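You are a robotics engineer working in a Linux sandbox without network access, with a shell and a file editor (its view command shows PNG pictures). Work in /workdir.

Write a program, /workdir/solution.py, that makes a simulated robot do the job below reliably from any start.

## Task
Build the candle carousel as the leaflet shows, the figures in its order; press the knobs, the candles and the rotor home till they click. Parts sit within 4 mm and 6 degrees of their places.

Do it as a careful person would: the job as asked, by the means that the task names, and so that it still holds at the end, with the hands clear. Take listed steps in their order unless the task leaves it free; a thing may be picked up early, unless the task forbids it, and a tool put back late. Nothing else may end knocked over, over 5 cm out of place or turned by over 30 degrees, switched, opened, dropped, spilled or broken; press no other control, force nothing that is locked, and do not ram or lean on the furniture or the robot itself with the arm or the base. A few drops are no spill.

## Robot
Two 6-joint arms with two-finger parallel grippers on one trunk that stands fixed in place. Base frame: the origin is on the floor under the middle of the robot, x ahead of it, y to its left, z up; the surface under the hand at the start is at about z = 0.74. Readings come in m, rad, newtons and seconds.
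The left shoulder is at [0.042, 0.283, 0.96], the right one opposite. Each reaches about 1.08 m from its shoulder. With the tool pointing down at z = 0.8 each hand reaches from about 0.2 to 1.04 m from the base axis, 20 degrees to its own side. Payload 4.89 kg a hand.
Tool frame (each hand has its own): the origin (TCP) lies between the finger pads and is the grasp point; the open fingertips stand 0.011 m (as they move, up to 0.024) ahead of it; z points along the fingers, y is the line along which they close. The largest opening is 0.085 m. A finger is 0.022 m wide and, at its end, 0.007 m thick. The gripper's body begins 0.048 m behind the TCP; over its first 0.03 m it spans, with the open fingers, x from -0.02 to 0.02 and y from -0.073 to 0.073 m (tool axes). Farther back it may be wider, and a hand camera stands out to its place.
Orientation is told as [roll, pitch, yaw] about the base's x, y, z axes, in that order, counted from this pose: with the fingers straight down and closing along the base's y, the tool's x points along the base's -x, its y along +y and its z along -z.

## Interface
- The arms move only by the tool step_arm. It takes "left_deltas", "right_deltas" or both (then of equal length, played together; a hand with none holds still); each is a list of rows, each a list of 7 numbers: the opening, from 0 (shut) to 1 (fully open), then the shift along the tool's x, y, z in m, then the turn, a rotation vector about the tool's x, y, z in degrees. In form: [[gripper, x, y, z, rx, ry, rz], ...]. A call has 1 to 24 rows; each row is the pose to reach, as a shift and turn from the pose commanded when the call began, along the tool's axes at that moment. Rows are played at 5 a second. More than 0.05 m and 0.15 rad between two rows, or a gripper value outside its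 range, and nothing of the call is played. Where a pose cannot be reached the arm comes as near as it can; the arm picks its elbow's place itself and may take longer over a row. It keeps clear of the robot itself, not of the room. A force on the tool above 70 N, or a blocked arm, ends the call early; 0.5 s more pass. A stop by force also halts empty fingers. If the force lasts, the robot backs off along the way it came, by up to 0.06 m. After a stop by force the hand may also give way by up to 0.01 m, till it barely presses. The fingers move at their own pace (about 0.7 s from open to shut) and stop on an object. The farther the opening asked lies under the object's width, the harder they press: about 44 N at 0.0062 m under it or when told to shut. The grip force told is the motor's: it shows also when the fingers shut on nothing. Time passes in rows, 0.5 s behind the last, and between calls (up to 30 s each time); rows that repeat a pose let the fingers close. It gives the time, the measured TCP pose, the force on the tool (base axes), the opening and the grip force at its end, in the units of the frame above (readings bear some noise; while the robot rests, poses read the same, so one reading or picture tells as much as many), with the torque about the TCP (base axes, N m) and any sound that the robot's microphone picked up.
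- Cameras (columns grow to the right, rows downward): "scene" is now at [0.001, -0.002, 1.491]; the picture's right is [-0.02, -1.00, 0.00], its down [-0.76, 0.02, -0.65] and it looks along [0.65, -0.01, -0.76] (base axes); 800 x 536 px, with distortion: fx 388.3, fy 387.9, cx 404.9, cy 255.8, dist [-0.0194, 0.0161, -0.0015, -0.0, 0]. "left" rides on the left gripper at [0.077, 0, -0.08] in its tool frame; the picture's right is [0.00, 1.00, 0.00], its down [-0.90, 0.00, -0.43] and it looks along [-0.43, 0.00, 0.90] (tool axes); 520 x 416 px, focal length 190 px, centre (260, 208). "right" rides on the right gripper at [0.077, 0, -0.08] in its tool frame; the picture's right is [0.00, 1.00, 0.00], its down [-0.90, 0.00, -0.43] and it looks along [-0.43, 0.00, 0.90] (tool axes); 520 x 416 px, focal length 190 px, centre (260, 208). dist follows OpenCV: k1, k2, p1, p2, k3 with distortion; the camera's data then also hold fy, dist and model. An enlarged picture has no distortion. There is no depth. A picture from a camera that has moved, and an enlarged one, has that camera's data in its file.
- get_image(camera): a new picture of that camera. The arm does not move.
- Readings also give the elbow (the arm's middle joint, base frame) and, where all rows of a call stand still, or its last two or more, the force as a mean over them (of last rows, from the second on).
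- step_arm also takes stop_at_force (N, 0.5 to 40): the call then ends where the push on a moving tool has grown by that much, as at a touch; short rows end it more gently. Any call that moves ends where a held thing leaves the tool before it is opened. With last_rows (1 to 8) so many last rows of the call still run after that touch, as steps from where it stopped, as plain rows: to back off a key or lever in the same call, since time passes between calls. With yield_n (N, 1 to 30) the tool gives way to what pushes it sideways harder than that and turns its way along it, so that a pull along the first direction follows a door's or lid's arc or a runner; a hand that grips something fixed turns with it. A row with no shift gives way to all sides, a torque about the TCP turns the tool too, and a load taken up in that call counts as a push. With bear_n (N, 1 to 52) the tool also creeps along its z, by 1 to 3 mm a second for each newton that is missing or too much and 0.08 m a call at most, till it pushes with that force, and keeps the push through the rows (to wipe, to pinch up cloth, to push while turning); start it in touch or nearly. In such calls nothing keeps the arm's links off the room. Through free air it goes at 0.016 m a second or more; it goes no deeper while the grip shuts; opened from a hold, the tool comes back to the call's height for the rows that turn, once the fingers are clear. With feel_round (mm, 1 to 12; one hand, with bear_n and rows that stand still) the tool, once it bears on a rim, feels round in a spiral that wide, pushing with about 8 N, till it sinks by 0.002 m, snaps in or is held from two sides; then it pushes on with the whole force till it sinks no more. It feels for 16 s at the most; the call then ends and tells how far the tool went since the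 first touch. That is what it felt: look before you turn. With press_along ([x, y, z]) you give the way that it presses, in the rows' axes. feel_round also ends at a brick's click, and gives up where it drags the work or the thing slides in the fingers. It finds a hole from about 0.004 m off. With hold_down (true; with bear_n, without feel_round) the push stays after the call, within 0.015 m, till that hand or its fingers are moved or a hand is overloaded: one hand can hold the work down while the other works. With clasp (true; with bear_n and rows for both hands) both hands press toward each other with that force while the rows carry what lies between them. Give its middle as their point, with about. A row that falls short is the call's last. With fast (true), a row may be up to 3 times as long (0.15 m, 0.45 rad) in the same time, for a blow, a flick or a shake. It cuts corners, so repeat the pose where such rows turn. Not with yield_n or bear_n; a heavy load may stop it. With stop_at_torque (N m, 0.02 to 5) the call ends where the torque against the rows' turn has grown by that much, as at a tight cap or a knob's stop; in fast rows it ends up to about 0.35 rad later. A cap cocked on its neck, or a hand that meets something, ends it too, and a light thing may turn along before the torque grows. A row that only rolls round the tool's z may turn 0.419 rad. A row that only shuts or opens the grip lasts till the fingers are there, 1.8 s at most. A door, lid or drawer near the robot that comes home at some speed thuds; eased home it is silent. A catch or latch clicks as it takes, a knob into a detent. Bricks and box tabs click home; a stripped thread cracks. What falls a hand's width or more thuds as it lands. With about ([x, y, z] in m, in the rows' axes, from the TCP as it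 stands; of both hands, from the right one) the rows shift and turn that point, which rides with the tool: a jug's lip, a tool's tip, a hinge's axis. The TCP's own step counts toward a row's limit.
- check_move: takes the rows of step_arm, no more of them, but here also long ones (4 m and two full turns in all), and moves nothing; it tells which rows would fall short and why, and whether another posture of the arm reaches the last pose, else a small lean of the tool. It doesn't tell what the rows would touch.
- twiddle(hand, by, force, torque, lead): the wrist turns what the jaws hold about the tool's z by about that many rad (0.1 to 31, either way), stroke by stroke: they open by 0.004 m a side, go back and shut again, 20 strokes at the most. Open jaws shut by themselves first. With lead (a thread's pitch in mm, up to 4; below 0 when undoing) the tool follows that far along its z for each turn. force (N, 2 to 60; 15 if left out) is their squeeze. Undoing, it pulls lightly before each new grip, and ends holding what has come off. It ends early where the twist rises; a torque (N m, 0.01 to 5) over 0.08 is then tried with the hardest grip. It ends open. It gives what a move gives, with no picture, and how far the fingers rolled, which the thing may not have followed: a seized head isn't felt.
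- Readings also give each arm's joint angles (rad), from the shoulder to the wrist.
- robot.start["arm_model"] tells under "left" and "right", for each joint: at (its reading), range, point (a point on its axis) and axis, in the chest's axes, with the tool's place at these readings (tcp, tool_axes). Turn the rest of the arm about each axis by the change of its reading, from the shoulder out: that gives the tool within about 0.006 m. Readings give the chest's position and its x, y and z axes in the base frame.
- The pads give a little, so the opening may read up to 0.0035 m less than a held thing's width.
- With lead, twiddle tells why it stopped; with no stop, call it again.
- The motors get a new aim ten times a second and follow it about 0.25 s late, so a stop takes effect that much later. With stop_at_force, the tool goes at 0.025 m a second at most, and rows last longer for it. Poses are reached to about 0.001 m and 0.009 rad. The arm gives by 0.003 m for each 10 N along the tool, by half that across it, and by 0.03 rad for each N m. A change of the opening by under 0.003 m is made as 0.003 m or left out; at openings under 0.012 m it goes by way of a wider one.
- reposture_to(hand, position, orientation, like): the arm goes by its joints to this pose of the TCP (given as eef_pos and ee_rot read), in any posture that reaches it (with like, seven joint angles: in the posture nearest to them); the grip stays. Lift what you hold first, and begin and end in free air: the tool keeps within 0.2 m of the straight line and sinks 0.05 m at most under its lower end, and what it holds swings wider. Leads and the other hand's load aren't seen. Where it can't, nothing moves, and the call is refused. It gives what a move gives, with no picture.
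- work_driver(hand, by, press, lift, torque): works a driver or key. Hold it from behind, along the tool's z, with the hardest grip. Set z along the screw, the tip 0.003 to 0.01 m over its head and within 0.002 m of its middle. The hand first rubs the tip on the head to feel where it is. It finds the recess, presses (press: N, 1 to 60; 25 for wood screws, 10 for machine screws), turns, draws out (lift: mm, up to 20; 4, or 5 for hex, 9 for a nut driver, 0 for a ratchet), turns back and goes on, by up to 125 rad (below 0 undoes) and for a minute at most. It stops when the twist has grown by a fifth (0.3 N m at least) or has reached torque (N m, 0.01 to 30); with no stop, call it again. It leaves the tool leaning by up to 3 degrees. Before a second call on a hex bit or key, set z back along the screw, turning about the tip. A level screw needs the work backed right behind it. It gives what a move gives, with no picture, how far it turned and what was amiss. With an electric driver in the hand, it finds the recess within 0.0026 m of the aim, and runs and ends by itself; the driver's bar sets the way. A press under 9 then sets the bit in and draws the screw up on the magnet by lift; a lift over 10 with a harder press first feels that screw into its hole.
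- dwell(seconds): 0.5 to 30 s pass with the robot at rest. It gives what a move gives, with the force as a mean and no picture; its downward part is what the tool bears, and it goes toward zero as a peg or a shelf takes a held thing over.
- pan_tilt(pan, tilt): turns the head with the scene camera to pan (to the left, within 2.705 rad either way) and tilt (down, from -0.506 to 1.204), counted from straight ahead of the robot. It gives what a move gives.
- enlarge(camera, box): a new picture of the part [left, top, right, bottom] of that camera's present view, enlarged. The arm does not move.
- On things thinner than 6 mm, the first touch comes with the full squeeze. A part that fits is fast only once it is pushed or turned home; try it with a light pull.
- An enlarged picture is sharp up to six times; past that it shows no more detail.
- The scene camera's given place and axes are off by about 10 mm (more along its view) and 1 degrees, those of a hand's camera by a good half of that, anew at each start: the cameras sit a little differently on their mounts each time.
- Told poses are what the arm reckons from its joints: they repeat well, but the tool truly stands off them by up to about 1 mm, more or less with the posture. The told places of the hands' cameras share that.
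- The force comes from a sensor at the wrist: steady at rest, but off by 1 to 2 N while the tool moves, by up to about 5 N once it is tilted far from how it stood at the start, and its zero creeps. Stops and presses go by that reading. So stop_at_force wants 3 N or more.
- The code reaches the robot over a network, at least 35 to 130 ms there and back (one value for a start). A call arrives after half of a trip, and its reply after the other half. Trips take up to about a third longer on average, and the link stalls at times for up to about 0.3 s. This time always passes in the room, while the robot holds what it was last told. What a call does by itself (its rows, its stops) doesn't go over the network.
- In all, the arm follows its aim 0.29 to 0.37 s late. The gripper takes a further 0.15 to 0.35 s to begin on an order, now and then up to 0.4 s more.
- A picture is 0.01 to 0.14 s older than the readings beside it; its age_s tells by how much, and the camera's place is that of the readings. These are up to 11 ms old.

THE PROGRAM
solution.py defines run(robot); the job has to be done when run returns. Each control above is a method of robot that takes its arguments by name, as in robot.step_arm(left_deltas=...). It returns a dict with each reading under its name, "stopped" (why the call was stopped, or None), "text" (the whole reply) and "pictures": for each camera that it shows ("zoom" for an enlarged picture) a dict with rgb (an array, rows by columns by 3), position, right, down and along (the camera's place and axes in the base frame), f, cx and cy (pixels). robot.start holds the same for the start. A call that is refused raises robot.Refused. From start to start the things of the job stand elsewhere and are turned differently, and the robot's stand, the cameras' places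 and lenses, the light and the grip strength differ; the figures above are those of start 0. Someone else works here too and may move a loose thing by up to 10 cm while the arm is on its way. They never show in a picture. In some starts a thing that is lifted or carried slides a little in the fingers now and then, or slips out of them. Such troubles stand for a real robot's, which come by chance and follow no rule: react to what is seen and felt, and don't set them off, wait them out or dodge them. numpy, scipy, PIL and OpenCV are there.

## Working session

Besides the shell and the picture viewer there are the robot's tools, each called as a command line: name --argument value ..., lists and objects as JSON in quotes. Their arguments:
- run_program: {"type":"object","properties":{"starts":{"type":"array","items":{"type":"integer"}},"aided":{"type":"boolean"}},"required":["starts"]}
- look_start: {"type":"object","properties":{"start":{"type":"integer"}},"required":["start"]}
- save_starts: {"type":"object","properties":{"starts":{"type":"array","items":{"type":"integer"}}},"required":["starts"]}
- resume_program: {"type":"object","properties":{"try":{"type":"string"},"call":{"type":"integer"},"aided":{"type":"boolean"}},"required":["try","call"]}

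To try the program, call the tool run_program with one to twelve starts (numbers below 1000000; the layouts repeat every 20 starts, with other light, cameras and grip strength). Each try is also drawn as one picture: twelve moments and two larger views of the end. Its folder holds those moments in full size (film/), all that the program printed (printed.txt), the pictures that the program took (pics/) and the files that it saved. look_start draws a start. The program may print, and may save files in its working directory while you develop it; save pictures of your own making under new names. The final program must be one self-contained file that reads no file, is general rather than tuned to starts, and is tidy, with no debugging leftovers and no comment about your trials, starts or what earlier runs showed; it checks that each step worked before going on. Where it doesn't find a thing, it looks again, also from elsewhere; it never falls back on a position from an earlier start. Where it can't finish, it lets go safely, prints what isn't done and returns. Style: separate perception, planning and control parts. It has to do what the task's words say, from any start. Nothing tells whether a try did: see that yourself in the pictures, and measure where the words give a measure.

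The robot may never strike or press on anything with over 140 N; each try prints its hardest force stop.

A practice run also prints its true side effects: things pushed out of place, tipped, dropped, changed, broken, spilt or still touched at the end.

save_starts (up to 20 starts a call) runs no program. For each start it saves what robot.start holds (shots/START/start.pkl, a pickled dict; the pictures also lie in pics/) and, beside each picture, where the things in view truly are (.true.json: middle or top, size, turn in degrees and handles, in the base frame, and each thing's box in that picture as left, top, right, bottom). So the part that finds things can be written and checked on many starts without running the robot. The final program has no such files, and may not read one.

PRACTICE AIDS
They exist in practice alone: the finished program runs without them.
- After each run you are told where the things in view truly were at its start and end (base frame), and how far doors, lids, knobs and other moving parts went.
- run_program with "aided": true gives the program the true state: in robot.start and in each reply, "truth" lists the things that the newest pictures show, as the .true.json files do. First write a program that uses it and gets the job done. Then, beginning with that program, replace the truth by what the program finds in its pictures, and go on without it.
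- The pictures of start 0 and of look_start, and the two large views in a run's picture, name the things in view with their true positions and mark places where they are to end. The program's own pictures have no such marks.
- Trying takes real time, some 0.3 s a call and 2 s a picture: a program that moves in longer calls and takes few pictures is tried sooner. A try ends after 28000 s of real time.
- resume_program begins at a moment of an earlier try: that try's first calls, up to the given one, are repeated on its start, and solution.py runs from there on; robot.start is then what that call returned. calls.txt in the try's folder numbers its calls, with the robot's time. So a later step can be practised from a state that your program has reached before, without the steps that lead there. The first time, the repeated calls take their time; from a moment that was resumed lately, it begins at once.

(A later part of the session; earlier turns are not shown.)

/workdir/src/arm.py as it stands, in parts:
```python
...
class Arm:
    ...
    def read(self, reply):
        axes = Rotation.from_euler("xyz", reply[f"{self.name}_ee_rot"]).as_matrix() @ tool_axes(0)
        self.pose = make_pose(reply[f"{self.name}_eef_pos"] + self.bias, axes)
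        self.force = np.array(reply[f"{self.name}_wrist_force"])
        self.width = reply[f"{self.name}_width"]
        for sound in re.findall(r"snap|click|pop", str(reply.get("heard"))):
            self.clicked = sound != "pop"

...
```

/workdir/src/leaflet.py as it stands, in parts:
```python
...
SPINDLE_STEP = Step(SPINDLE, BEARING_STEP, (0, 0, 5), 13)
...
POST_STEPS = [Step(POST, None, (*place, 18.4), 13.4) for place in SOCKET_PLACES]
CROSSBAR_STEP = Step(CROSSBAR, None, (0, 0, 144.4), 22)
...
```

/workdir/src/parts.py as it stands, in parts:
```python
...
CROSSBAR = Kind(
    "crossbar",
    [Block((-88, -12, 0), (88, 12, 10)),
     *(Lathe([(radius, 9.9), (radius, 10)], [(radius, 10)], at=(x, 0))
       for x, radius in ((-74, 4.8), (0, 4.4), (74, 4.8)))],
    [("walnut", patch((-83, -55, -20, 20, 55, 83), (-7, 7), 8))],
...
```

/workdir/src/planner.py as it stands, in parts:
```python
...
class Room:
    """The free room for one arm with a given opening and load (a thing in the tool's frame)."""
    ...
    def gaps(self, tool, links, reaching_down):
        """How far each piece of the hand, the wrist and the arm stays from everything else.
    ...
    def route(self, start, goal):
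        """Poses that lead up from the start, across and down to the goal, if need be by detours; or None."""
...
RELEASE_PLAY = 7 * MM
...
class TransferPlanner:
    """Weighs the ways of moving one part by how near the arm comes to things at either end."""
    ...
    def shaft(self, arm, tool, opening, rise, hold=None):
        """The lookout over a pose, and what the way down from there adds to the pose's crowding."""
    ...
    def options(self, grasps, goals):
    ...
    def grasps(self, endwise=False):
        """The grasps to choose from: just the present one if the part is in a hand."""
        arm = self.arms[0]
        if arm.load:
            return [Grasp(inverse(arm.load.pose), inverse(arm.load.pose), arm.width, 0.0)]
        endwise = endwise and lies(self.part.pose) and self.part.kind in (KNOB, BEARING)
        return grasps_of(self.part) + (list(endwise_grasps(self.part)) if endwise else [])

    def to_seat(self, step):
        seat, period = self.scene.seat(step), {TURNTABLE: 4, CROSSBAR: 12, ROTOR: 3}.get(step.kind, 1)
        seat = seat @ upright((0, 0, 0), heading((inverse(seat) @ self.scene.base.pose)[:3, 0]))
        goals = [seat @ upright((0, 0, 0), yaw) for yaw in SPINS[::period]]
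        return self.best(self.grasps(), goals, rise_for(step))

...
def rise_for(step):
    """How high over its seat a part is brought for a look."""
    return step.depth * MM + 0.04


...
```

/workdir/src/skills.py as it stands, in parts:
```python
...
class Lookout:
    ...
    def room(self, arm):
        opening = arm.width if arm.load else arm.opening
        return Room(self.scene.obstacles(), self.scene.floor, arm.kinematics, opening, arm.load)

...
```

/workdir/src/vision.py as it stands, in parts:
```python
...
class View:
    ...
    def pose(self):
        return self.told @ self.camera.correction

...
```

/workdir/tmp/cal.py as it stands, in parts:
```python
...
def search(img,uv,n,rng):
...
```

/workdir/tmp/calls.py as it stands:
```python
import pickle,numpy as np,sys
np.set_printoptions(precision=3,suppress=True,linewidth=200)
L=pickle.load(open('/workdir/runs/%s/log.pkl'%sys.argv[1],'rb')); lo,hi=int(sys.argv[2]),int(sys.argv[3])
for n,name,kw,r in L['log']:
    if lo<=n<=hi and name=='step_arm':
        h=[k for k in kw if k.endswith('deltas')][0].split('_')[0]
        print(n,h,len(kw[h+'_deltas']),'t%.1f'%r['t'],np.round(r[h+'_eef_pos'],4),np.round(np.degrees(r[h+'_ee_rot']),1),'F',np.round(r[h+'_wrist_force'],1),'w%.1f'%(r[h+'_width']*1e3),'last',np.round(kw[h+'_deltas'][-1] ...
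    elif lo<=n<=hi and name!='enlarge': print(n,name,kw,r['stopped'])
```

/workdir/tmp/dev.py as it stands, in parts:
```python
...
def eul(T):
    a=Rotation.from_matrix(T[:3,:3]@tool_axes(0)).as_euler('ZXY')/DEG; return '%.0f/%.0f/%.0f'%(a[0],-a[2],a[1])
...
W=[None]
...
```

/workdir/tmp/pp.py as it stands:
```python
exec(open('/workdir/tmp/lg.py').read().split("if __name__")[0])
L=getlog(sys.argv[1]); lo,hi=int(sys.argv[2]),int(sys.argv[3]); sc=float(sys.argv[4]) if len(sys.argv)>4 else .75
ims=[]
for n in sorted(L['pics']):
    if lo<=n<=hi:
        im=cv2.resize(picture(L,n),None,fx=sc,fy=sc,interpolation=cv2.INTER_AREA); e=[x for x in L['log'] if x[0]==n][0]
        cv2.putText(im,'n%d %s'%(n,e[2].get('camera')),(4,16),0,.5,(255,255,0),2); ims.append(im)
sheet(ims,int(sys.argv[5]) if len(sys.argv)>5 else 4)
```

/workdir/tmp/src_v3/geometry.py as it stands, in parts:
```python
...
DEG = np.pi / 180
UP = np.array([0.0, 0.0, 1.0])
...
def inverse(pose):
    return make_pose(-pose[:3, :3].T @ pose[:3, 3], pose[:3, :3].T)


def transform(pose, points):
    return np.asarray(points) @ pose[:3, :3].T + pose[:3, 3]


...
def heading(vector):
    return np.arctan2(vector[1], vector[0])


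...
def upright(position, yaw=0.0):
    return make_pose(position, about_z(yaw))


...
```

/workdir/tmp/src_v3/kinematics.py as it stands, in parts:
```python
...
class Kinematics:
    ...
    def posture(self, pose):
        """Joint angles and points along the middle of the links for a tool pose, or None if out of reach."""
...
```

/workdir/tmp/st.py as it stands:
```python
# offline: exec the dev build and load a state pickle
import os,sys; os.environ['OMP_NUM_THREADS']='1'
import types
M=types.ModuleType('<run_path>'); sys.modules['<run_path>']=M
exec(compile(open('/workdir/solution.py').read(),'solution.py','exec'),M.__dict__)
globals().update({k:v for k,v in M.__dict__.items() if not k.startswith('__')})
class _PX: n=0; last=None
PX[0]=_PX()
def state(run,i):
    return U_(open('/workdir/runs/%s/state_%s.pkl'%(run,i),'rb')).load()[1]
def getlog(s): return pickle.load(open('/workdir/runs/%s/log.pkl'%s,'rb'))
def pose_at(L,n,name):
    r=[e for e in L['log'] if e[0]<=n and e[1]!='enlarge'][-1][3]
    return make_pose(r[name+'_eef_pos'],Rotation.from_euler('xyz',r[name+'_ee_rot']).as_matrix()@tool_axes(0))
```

View /workdir/tmp/a.png

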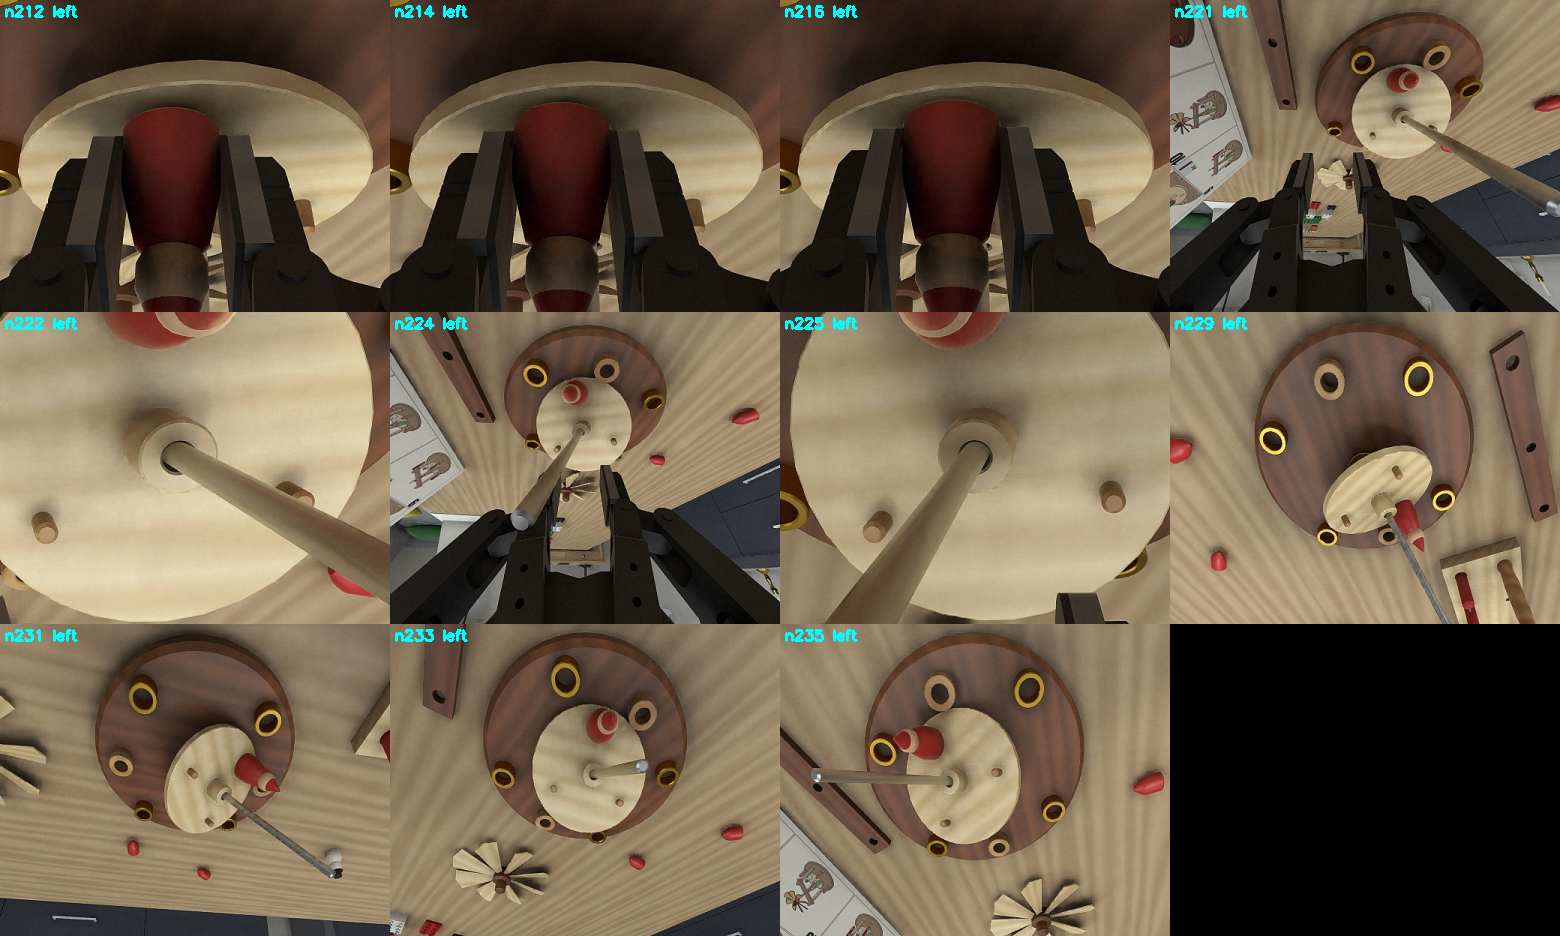

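```bash
cd /workdir; cat > tmp/rel.py <<'E'
import sys,re
for r in sys.argv[1:]:
    L=open('runs/%s/full.txt'%r).read().split('\n'); first=last=None; out=[]
    for l in L:
        if 'STEP' in l: first=None
        if 'peg tipped' in l:
            m=re.search(r'tipped (\S+).*\[([^\[]*)\] lean (\S+)',l); last=(m[1],m[3],m[2].split()[-1])
            if first is None: first=last
        m=re.search(r'built (gnome|snowman|fir).*lean (\S+)',l)
        if m: out.append('%s: first tip %s lean %s; release tip %s lean %s; after %s'%(m[1][:3],first[0],first[1],last[0],last[1],m[2]))
        if 'Trouble' in l: out.append(l[9:50])
    print(r); print('   '+'\n   '.join(out[:8]))
E
python tmp/rel.py 021_start6 021_start9 022_start20 022_start21 022_start23 022_start26 023_start22 023_start24 023_start25
```

```text
021_start6
   here is no room to look
    Trouble("there is no room to look")
   >.Trouble: there is no room to look
021_start9
   he spindle is not where it was put
    Trouble(f"the {step.kind.name} is not wh
   >.Trouble: the spindle is not where it wa
022_start20
   the arm did not arrive.
   the base is not where it was.
   no spindle was found.Traceback (most recent call last):
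  File "/workdir/tmp/rel.py", line 10, in <module>
    if m: out.append('%s: first tip %s lean %s; release tip %s lean %s; after %s'%(m[1][:3],first[0],first[1],last[0],last[1],m[2]))
                                                                                            ~~~~~^^^
TypeError: 'NoneType' object is not subscriptable
```

```bash
cd /workdir; grep -v "fit#" runs/023_start25/full.txt | sed -n '/STEP 8/,$p' | cut -c1-200 | head -40; echo; grep -v "fit#" runs/023_start24/full.txt | sed -n '/STEP 8/,/STEP 9/p' | cut -c1-200 | head -60
```

```text
[410] STEP 8 crossbar 
[410]  plan crossbar right pick -90/-0/4 place -90/-0/0 cost 1.2 STAGING
[427]   play 8 4 False F [0.  0.4 0.7] w24.5 err [0.  0.5 0. ] part [212.3 222.1   1.2]
[430]  plan crossbar right pick 90/-0/-0 place 90/-0/0 cost 0.2 STAGING
[446]   play 7 4 False F [ 0.  -0.5  0.8] w24.1 err [ 0.1 -0.1  0. ] part [211.7 222.    0.2]
[449]  plan crossbar right pick 90/-0/-0 place 90/-0/0 cost 0.2 STAGING
[464]   play 8 4 False F [-0.2  0.5  0.5] w24.1 err [-0.1  0.3  0. ] part [212.2 222.3   0.3]
[467]  plan crossbar right pick -90/-0/-0 place -90/-0/0 cost 0.2 STAGING
[483]   play 8 4 False F [0.1 0.5 0.5] w24.1 err [0.3 0.5 0. ] part [212.4 221.9   0.5]
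[486]  plan crossbar right pick -90/-0/-0 place -90/-0/0 cost 0.2 STAGING
[501]   play 8 4 False F [-0.3  0.3  1.5] w24.1 err [0.1 0.6 0. ] part [212.4 222.1   0.4]
[504]  plan crossbar right pick 90/-0/-0 place 90/-0/0 cost 0.2 STAGING
[520]   play 8 4 False F [0.2 0.  0.4] w24.1 err [0.2 0.1 0. ] part [212.1 221.9   0.4]
[523]  plan crossbar right pick -90/-0/0 place -90/-0/0 cost 0.2 STAGING
[539]   play 8 4 False F [ 0.5  0.4 -0.4] w24.1 err [0.  0.2 0. ] part [212.1 222.2   0.9]
[542]  plan crossbar right pick -90/-0/-0 place -90/-0/0 cost 0.2 STAGING
[557]   play 8 4 False F [0.1 0.3 0.9] w24.1 err [0.2 0.2 0. ] part [212.1 222.    0.7]
Trouble: the crossbar could not be taken.
[569]   home spindle [-0.6 -0.1  0.3 -4.3  2.  14.8]
[569]   home turntable [ -0.5   0.4   0.5  -1.   -0.8 -75.9]
[569]   home gnome [-0.2  0.3  0.4  0.6  1.  30.2]
[569]   home snowman [  1.5   0.1   0.1   0.2   0.2 -75. ]
[569]   home fir [  0.7  -0.7  -1.2  -0.3   0.8 -28.8]
[569]   home post [-0.2  0.   0.  -0.1 -0.2 16. ]
[569]   home post [-0.5 -0.1  0.2  0.2  0.4 15. ]
[569]  recovered; loose: [('crossbar', [400.0, 180.0, 746.0], 0), ('rotor', [683.0, 224.0, 761.0], 0), ('knob', [443.0, -140.0, 750.0], 90), ('knob', [811.0, -334.0, 749.0], 90)]  []
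[569] STEP 8 crossbar 
[569]  plan crossbar right pick -90/-0/-0 place -90/-0/0 cost 0.2 STAGING
[580]   ! stopped in row 6 (right hand): the held thing left the tool; the commanded pose is now the measured one
Trouble: the crossbar slipped out of the fingers.
[594]   home spindle [-0.7 -0.1  0.2 -4.2  2.  14.8]
[594]   home turntable [ -0.4   0.3   0.2  -0.8  -0.6 -75.9]
[594]   home gnome [-0.5  0.3  0.2  0.5  1.  30.2]
[594]   home snowman [  1.3  -0.1   0.1   0.   -0.3 -75. ]
[594]   home fir [  0.8  -0.5  -0.6   0.3   0.  -28.8]
[594]   home post [-0.4  0.  -0.2 -0.1 -0.2 16. ]
[594]   home post [-0.3 -0.   0.1  0.1  0.3 15. ]
[629]  recovered; loose: [('rotor', [683.0, 224.0, 761.0], 0), ('knob', [443.0, -140.0, 750.0], 90), ('knob', [811.0, -334.0, 749.0], 90), ('crossbar', [399.0, 178.0, 747.0], 0)]  []
[629] STEP 8 crossbar 
[629]  plan crossbar right pick 88/-0/0 place 90/-0/0 cost 0.2 STAGING

[420] STEP 8 crossbar 
[420]  plan crossbar right pick 83/-0/0 place 87/0/0 cost 0.5 
[444]   sink True F [-0.1  1.  -0.2] part [ 14.7   3.4 194.6]
[450]   sink True F [0.  0.7 4.2] part [  3.4  -0.1 166.6]
[455]   sink True F [-0.4  0.7  3.8] part [  0.2   0.4 161. ]
[456]   play 5 6 False F [-0.3 -0.7 -0.3] w23.9 err [ 0.7 -0.5 -0. ] part [  0.5  -0.5 156.2]
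Trouble: the crossbar does not go down.
[466]   home turntable [   0.1    0.7    1.     1.2   -1.8 -127.4]
[466]   home gnome [-0.7 -1.  -0.9 -0.5  0.  37. ]
[466]   home snowman [-1.5  1.8  0.1  0.1 -1.2  6.4]
[466]   home fir [ 0.3  0.6  0.2 -1.5 -0.6 50.7]
[466]   home post [ 0.1 -0.1 -0.7 -0.2  0.2  0.1]
[466]   home post [-0.2 -0.  -0.1 -0.2  0.2 -0.1]
[466]  recovered; loose: [('rotor', [729.0, 205.0, 760.0], 0), ('knob', [429.0, -334.0, 747.0], 90), ('knob', [593.0, -227.0, 748.0], 90)]  ['crossbar']
[466] STEP 8 crossbar 
Trouble: the crossbar slid in the fingers.
[484]   home turntable [   0.4    0.3    0.7    0.4   -1.  -125.2]
[484]   home gnome [ 0.8  0.4 -0.2 -1.8  0.2 37. ]
[484]   home snowman [-0.4  0.4 -0.2 -0.1 -0.3  6.4]
[484]   home fir [-0.5  0.4  0.1 -1.5 -0.5 50.7]
[484]   home post [ 0.2 -0.4 -0.6 -0.2  0.1  0.1]
[484]   home post [-0.1 -0.1 -0.2 -0.1  0.2 -0.1]
[484]  recovered; loose: [('rotor', [729.0, 205.0, 760.0], 0), ('knob', [429.0, -334.0, 747.0], 90), ('knob', [593.0, -227.0, 748.0], 90)]  ['crossbar']
[484] STEP 8 crossbar 
[499]   sink True F [ 0.3 -0.3 -0.6] part [ 12.6   7.  193.9]
[504]   sink True F [-0.6  0.  -0.6] part [  1.1  -0.3 165.8]
[509]   sink True F [ 0.  -0.4 -0.3] part [  1.2  -0.  159.2]
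[510]   play 5 6 True F [-0.6 -0.4 -0.7] w23.9 err [ 0.4  0.5 -0.8] part [  1.4  -0.7 146. ]
[511]   play 7 6 False F [-0.6  0.3  0.3] w23.9 err [ 0.3 -0.   0. ] part [  0.8  -0.6 143.6]
[520]   home crossbar [  0.8  -0.2  -1.4   0.1  -1.6 179.9]
[520]  built crossbar [ 0.8 -0.2  0. ] lean 1.1
[520] STEP 9 knob 
```

```bash
cd /workdir; sed -i "s/if m: out.append/if m and first: out.append/" tmp/rel.py; python tmp/rel.py 023_start22 023_start24 023_start25; grep -h "built \(gnome\|snowman\|fir\)" runs/02[0-2]*/full.txt | awk '{print $3,$NF}' | tr '\n' ' '
cat > tmp/a1.py <<'E'
exec(open('tmp/st.py').read())
w=state('023_start25','r1'); s=w.scene; W[0]=w
print(s.base.pose[:3,3],heading(s.base.pose[:3,0])/DEG,[ (t.kind.name,t.pose[:3,3].round(3).tolist(),round(heading(t.pose[:3,0])/DEG)) for t in s.stands+[s.rack]],len(s.clutter))
part=[p for p in s.loose if p.kind is CROSSBAR][0]
pl=TransferPlanner(w.arms,s,part); step=CROSSBAR_STEP
seat=s.seat(step); goals=[seat@upright((0,0,0),y) for y in (0,np.pi)]
ops=sorted(pl.options(pl.grasps(),goals),key=lambda o:o.cost)
print(len(ops))
for o in ops[:8]:
    arm,g=o.arm,o.grasp; pick=part.pose@g.pick
    top,c=pl.shaft(arm,o.goal@g.hold,g.width+RELEASE_PLAY,rise_for(step),g.hold)
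    print(arm.name,eul(pick),eul(o.goal@g.hold),o.cost,c,top is not None and top[2,3], top is not None and bool(pl.room(arm,g.width,g.hold).route(pick,top)))
t=pl.to_seat(step); print(t and t.cost)
E
python tmp/a1.py
```

```text
023_start22
   gno: first tip -0.8 lean 3.6; release tip -1.6 lean 4.2; after 6.2
   sno: first tip 3.1 lean 6.2; release tip 1.3 lean 4.1; after 5.0
   the fir is not home.
   the knob is not home.
   the rotor is not home.
023_start24
   gno: first tip -3.1 lean 4.9; release tip -3.6 lean 5.7; after 6.4
   sno: first tip 1.0 lean 5.6; release tip 1.6 lean 5.8; after 5.4
   fir: first tip 1.8 lean 5.1; release tip 1.4 lean 4.6; after 4.9
   the crossbar does not go down.
   the crossbar slid in the fingers.
023_start25
   gno: first tip -1.2 lean 1.9; release tip -2.0 lean 3.3; after 4.8
   sno: first tip 0.6 lean 4.5; release tip 0.6 lean 5.2; after 5.3
   fir: first tip 2.4 lean 4.9; release tip 1.8 lean 4.1; after 4.8
   the crossbar could not be taken.
   the crossbar slipped out of the fingers.
   the crossbar slipped out of the fingers.
   the crossbar slipped out of the fingers.
   the crossbar slipped out of the fingers.
gnome 5.7 gnome 7.1 snowman 5.3 fir 4.1 [ 0.6 -0.   0.7] 89.84078942542462 [('leaflet stand', [0.897, -0.065, 0.741], -1), ('leaflet stand', [0.616, -0.64, 0.742], 180), ('rack', [0.731, -0.275, 0.74], 101)] 13348
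0
None
```

```bash
cd /workdir; cat >> tmp/a1.py <<'E'
for arm in w.arms:
  for g in pl.grasps()[::5]:
    for goal in goals[:1]:
        tool=goal@g.hold; R=Room(pl.close_by,s.floor,arm.kinematics,g.width+RELEASE_PLAY); p=arm.kinematics.posture(tool)
        print(arm.name,eul(tool),p is not None and (R.gaps(tool,p[1],True)*1000).round(0))
T=inverse(s.base.pose)
for st in (SPINDLE_STEP,*POST_STEPS): print(transform(T@s.built[st].pose,UP*s.built[st].kind.height)*1000)
c=transform(T,s.clutter)*1000; print(c[np.hypot(*c[:,:2].T)<150].shape)
E
python tmp/a1.py
```

```text
[ 0.6 -0.   0.7] 89.84078942542462 [('leaflet stand', [0.897, -0.065, 0.741], -1), ('leaflet stand', [0.616, -0.64, 0.742], 180), ('rack', [0.731, -0.275, 0.74], 101)] 13348
0
None
right 90/-0/0 [ 19.  57.  84.  81.  22.  28.  26.  43.   0.   6.   1.  22.  68. 307.]
right -90/0/-0 [ 19.  62.  77.  77.   0.   6.   1.  22.  22.  28.  26.  43.  68. 307.]
right 90/15/0 [ 24.  59.  67.  87.  22.  28.  26.  45.   0.   6.   1.  26.  73. 303.]
right -90/15/-0 [ 21.  60.  67.  81.   0.   6.   1.  23.  22.  28.  26.  44.  70. 303.]
right 90/-15/0 [ 21.  62.  81.  79.  22.  28.  26.  44.   0.   6.   1.  23.  70. 303.]
right -90/-15/-0 [ 24.  68.  76.  79.   0.   6.   1.  26.  22.  28.  26.  45.  73. 303.]
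left 90/-0/0 [ 19.  57.  84.  81.  22.  28.  26.  43.   0.   6.   1.  22.  68. 307.]
left -90/0/-0 [ 19.  62.  77.  77.   0.   6.   1.  22.  22.  28.  26.  43.  68. 307.]
left 90/15/0 [ 24.  59.  67.  87.  22.  28.  26.  45.   0.   6.   1.  26.  73. 303.]
left -90/15/-0 [ 21.  60.  67.  81.   0.   6.   1.  23.  22.  28.  26.  44.  70. 303.]
left 90/-15/0 [ 21.  62.  81.  79.  22.  28.  26.  44.   0.   6.   1.  23.  70. 303.]
left -90/-15/-0 [ 24.  68.  76.  79.   0.   6.   1.  26.  22.  28.  26.  45.  73. 303.]
[  5.6  13.2 197.8]
[ 73.5   0.6 166.4]
[-73.   -1.  166.4]
(0, 3)
```

```bash
cd /workdir; python tmp/calls.py 023_start25 548 582; grep -v "fit#" runs/023_start25/full.txt | sed -n '/^\[629\] STEP/,$p' | grep -v home | cut -c1-200; python tmp/pp.py 023_start25 570 586 0.6
```

```text
548 right 12 t727.1 [0.401 0.18  0.766] [ -0.1   0.  -90.2] F [0.2 0.4 0.6] w34.3 last [ 0.4    0.    -0.     0.06  -0.009  0.034 -0.03 ] 
550 right 1 t728.5 [0.401 0.18  0.766] [ -0.1   0.  -90.2] F [-0.1  0.2  0.4] w24.1 last [0. 0. 0. 0. 0. 0. 0.] 
552 right 6 t730.5 [0.401 0.18  0.792] [ -0.1   0.  -90.2] F [ 0.4  0.2 -0.7] w24.1 last [ 0.     0.    -0.    -0.025  0.     0.     0.   ] 
553 right 8 t732.9 [0.401 0.18  0.826] [  0.1  -0.2 -89.7] F [-0.1 -0.2 -1.1] w24.1 last [ 0.     0.    -0.    -0.034 -0.099 -0.341 -0.088] 
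555 right 2 t734.4 [0.401 0.18  0.796] [  0.1  -0.2 -90.2] F [-0.1  0.3 -0.1] w24.1 last [ 0.     0.     0.     0.03   0.028 -0.014  0.179] 
556 right 6 t736.3 [0.401 0.18  0.77 ] [  0.1  -0.2 -90.2] F [0.2 0.1 0. ] w24.1 last [ 0.     0.     0.     0.026  0.024  0.001 -0.037] 
557 right 8 t738.4 [0.401 0.18  0.767] [  0.   -0.1 -90.1] F [0.1 0.3 0.9] w24.1 last [ 0.     0.    -0.     0.007  0.     0.     0.   ] stopped in row 8 (right hand): the force on the tool changed
558 right 1 t739.3 [0.401 0.18  0.767] [  0.   -0.1 -90.2] F [-0.1  0.3  1. ] w24.1 last [0. 0. 0. 0. 0. 0. 0.] 
559 right 1 t740.6 [0.401 0.18  0.767] [  0.1  -0.1 -90.1] F [-0.1  0.2  0.5] w31.1 last [0.366 0.    0.    0.    0.    0.    0.   ] 
560 right 5 t742.4 [0.401 0.18  0.797] [  0.   -0.1 -90.2] F [ 0.   0.5 -0.2] w31.1 last [ 0.366 -0.     0.    -0.03   0.     0.     0.   ] 
561 right 1 t744.1 [0.401 0.18  0.797] [  0.   -0.1 -90.2] F [ 0.2  0.1 -0.1] w85.1 last [1. 0. 0. 0. 0. 0. 0.] 
562 right 17 t748.3 [0.607 0.007 1.017] [ -0.1 -25.1 -70. ] F [ 0.5 -0.3 -1.1] w85.1 last [  1.     -0.173   0.207  -0.22   -4.41  -24.544 -19.786] 
564 right 16 t752.3 [ 0.536 -0.018  1.001] [ -0.1 -40.   -9.9] F [ 0.9 -1.4  0.7] w85.1 last [  1.      0.008  -0.075   0.015 -32.362 -13.592 -50.731] 
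566 right 16 t756.4 [ 0.576 -0.089  1.007] [  0.1 -35.5  50. ] F [-1.4 -0.3  1.6] w85.1 last [  1.     -0.043  -0.063   0.027 -36.549   4.521 -47.601] 
568 right 16 t760.5 [ 0.636 -0.073  1.017] [ -0.2 -25.1 110.1] F [-1.5  0.7  1.5] w85.1 last [  1.     -0.048  -0.037   0.021 -30.067   9.2   -51.982] 
570 right 24 t768.5 [0.517 0.11  0.905] [  0.   -6.9 -34.8] F [ 0.6  0.  -0.4] w33.6 last [  0.4    -0.145   0.05    0.192  39.826   7.338 139.613] 
571 right 12 t771.6 [0.471 0.179 0.826] [ -0.1   0.1 -90.1] F [0.2 0.1 0.2] w33.6 last [ 0.4    0.086  0.031  0.069  3.228  6.407 55.138] 
573 right 3 t773.0 [0.401 0.18  0.826] [  0.    0.2 -90.1] F [ 0.8 -0.2 -0.2] w33.6 last [ 0.4    0.    -0.07  -0.    -0.025  0.013 -0.009] 
575 right 2 t774.2 [0.401 0.18  0.826] [ -0.1   0.1 -90.1] F [0.9 0.2 0.1] w33.6 last [ 0.4    0.    -0.    -0.     0.006 -0.015  0.104] 
576 right 12 t777.3 [0.401 0.18  0.767] [ -0.1   0.2 -90.1] F [-0.3  0.   0.8] w33.6 last [ 0.4    0.    -0.     0.059 -0.024  0.013  0.019] 
578 right 1 t778.7 [0.401 0.18  0.767] [  0.    0.2 -90.1] F [0.  0.5 0.3] w24.1 last [0. 0. 0. 0. 0. 0. 0.] 
580 right 6 t780.4 [0.401 0.18  0.788] [  0.    0.2 -90.1] F [ 0.2  0.1 -0.3] w0.0 last [ 0.     0.    -0.    -0.025  0.     0.     0.   ] stopped in row 6 (right hand): the held thing left the tool;
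581 right 1 t782.3 [0.401 0.18  0.788] [  0.    0.2 -90.1] F [-0.4  0.3 -0.1] w85.1 last [1. 0. 0. 0. 0. 0. 0.] 
582 right 20 t787.1 [0.438 0.01  0.91 ] [-0.2 -0.1  0.1] F [-0.1  0.7 -0.3] w85.1 last [  1.     -0.17    0.037  -0.122   0.135  -0.135 -90.126] 
[629] STEP 8 crossbar 
[629]  plan crossbar right pick 88/-0/0 place 90/-0/0 cost 0.2 STAGING
[644]   play 7 4 False F [0.  0.5 0.1] w24.1 err [-0.3  0.   0. ] part [212.3 222.3   0.6]
[647]  plan crossbar right pick 90/-0/-0 place 90/-0/0 cost 0.2 STAGING
[662]   play 8 4 False F [ 0.   0.5 -0.2] w24.1 err [-0.1  0.3  0. ] part [212.5 222.3   0.3]
[665]  plan crossbar right pick 90/-0/0 place 90/-0/0 cost 0.2 STAGING
[680]   play 8 4 False F [-0.3 -0.2  0.6] w24.1 err [-0.1 -0.1  0. ] part [212.1 222.4  -0.1]
[683]  plan crossbar right pick 90/-0/0 place 90/-0/0 cost 0.2 STAGING
[694]   ! stopped in row 8 (right hand): the held thing left the tool; the commanded pose is now the measured one
Trouble: the crossbar slipped out of the fingers.
[743]  recovered; loose: [('rotor', [683.0, 224.0, 761.0], 0), ('knob', [443.0, -140.0, 750.0], 90), ('knob', [811.0, -334.0, 749.0], 90), ('crossbar', [407.0, 177.0, 747.0], 0)]  []
[743] STEP 8 crossbar 
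[743]  plan crossbar right pick 95/-0/0 place 90/-0/0 cost 0.3 STAGING
[754]   ! stopped in row 1 (right hand): the held thing left the tool; the commanded pose is now the measured one
Trouble: the crossbar slipped out of the fingers.
[803]  recovered; loose: [('rotor', [683.0, 224.0, 761.0], 0), ('knob', [443.0, -140.0, 750.0], 90), ('knob', [811.0, -334.0, 749.0], 90), ('crossbar', [403.0, 177.0, 747.0], 0)]  []
[803] STEP 8 crossbar 
[803]  plan crossbar right pick 97/-0/0 place 90/-0/0 cost 0.3 STAGING
[818]   play 8 4 False F [0.3 0.2 0.1] w24.1 err [0.3 0.2 0. ] part [212.7 221.7   0.8]
[821]  plan crossbar right pick -90/-0/0 place -90/-0/0 cost 0.2 STAGING
[837]   play 8 4 False F [-1.  -1.4  3. ] w24.1 err [0.4 0.5 0. ] part [212.9 221.7   1.4]
[840]  plan crossbar right pick -90/-0/0 place -90/-0/0 cost 0.2 STAGING
[855]   play 8 4 False F [-0.1  0.4 -0.3] w24.1 err [-0.2  0.3  0. ] part [212.7 222.3   1.3]
[858]  plan crossbar right pick -90/-0/0 place -90/-0/0 cost 0.2 STAGING
[873]   play 8 4 False F [-0.2 -0.4  0.3] w24.1 err [0.1 0.2 0. ] part [212.6 222.2   1.2]
[876]  plan crossbar right pick -90/-0/-0 place -90/-0/0 cost 0.2 STAGING
[891]   play 8 4 False F [-0.4  0.6  0.2] w24.1 err [0.1 0.1 0. ] part [212.5 221.9   1.4]
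[894]  plan crossbar right pick -90/-0/0 place -90/-0/0 cost 0.2 STAGING
[909]   play 8 4 False F [-0.4 -0.3 -0.2] w24.1 err [0.  0.5 0. ] part [213.  222.1   1.4]
[912]  plan crossbar right pick -90/-0/0 place -90/-0/0 cost 0.2 STAGING
[923]   ! stopped in row 7 (right hand): the held thing left the tool; the commanded pose is now the measured one
Trouble: the crossbar slipped out of the fingers.
END t=1298 open ['crossbar', 'knob', 'knob', 'candle', 'candle', 'candle', 'candle', 'rotor']
```

View /workdir/tmp/a.png

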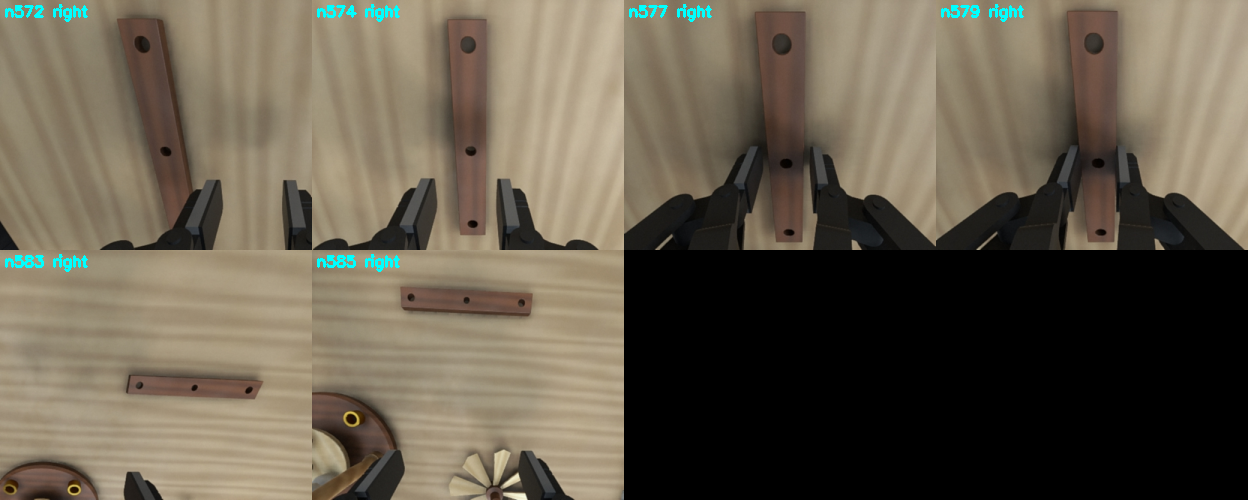

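```bash
cd /workdir; for d in runs/0[12]*; do f=$d/full.txt; [ -f $f ] || f=$d/printed.txt; [ -f $f ] && echo "$(basename $d) lifts=$(grep -c ' plan ' $f) slips=$(grep -c 'left the tool' $f) thud=$(grep -c thud $f) slid=$(grep -c 'slid in' $f) moved=$(grep -c 'not where it was\.\|has been moved' $f)"; done | awk '$2!="lifts=0"'; grep -h "left the tool" -B6 runs/0[12]*/full.txt | grep "plan\|left the" | cut -c1-110 | tail -30; du -sh runs; df -h /workdir | tail -1
```

```text
011_start1 lifts=6 slips=0 thud=2 slid=0 moved=0
012_start1 lifts=2 slips=1 thud=0 slid=0 moved=0
013_start0 lifts=5 slips=1 thud=0 slid=0 moved=0
013_start3 lifts=8 slips=0 thud=0 slid=0 moved=0
013_start6 lifts=7 slips=0 thud=0 slid=0 moved=0
013_start9 lifts=5 slips=0 thud=0 slid=0 moved=0
014_start2 lifts=3 slips=0 thud=0 slid=0 moved=0
014_start3 lifts=3 slips=0 thud=0 slid=0 moved=0
014_start6 lifts=3 slips=0 thud=0 slid=0 moved=0
014_start9 lifts=3 slips=0 thud=0 slid=0 moved=0
015_start2 lifts=4 slips=0 thud=0 slid=0 moved=0
015_start3 lifts=2 slips=0 thud=0 slid=0 moved=0
015_start6 lifts=3 slips=0 thud=0 slid=0 moved=0
015_start9 lifts=3 slips=0 thud=0 slid=0 moved=0
016_start6 lifts=6 slips=0 thud=0 slid=0 moved=0
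017_start6 lifts=1 slips=0 thud=0 slid=0 moved=0
018_start6 lifts=7 slips=0 thud=0 slid=0 moved=0
018_start9 lifts=6 slips=0 thud=0 slid=0 moved=0
020_start6 lifts=1 slips=0 thud=0 slid=0 moved=0
020_start9 lifts=5 slips=0 thud=0 slid=0 moved=0
021_start6 lifts=6 slips=0 thud=0 slid=0 moved=0
021_start9 lifts=10 slips=0 thud=0 slid=0 moved=0
022_start20 lifts=5 slips=1 thud=0 slid=0 moved=1
022_start21 lifts=5 slips=0 thud=0 slid=0 moved=0
022_start23 lifts=4 slips=0 thud=0 slid=0 moved=1
022_start26 lifts=18 slips=0 thud=1 slid=0 moved=2
023_start22 lifts=17 slips=0 thud=0 slid=0 moved=0
023_start24 lifts=17 slips=0 thud=0 slid=1 moved=0
023_start25 lifts=32 slips=4 thud=0 slid=0 moved=0
023_start28 lifts=4 slips=0 thud=0 slid=0 moved=0
[168]  plan snowman right pick -60/25/0 place -55/29/1 cost 0.4
[179]   ! stopped in row 7 (right hand): the held thing left the tool; the commanded pose is now the measured 
[273]   ! stopped in row 3 (left hand): the held thing left the tool; the commanded pose is now the measured o
[569]  plan crossbar right pick -90/-0/-0 place -90/-0/0 cost 0.2 STAGING
[580]   ! stopped in row 6 (right hand): the held thing left the tool; the commanded pose is now the measured 
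[683]  plan crossbar right pick 90/-0/0 place 90/-0/0 cost 0.2 STAGING
[694]   ! stopped in row 8 (right hand): the held thing left the tool; the commanded pose is now the measured 
[743]  plan crossbar right pick 95/-0/0 place 90/-0/0 cost 0.3 STAGING
[754]   ! stopped in row 1 (right hand): the held thing left the tool; the commanded pose is now the measured 
[912]  plan crossbar right pick -90/-0/0 place -90/-0/0 cost 0.2 STAGING
[923]   ! stopped in row 7 (right hand): the held thing left the tool; the commanded pose is now the measured 
1.4G	runs
/dev/vda        252G  2.9G   79G   4% /
```

```bash
cd /workdir; grep "measure_held" runs/02[23]*/full.txt | awk -F'[][]' '{n=split($4,a," "); d=sqrt(a[1]^2+a[2]^2+a[3]^2); r=sqrt(a[4]^2+a[5]^2+a[6]^2); print $0, d, r}' | grep -v "^$" | awk '{if ($(NF-1)>1.2||$NF>2) print}' | cut -c1-130 | head -40; grep -v "fit#" runs/023_start22/full.txt | grep -B3 -A3 "NOT HOME" | cut -c1-150
```

```text
[823]   play 2  True F [-2.   1.6  8.3] w15.6 err [0.1 0.4 4.1] part [ -1.2  -2.6 187.1]
[824]   ! heard: snap
[824]   play 2  True F [-2.   1.5 10. ] w15.6 err [0.2 0.2 4.4] part [ -1.2  -2.7 185.9]
[833]   NOT HOME rotor [  1.7  -3.1  -0.    0.3   0.9 -90.2]
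Trouble: the rotor is not home.
[844]   home spindle [-0.5 -0.1 -0.   1.  -0.6 -0. ]
[844]   home turntable [ 0.3 -0.3 -0.2 -1.2 -0.7 -8.1]
```

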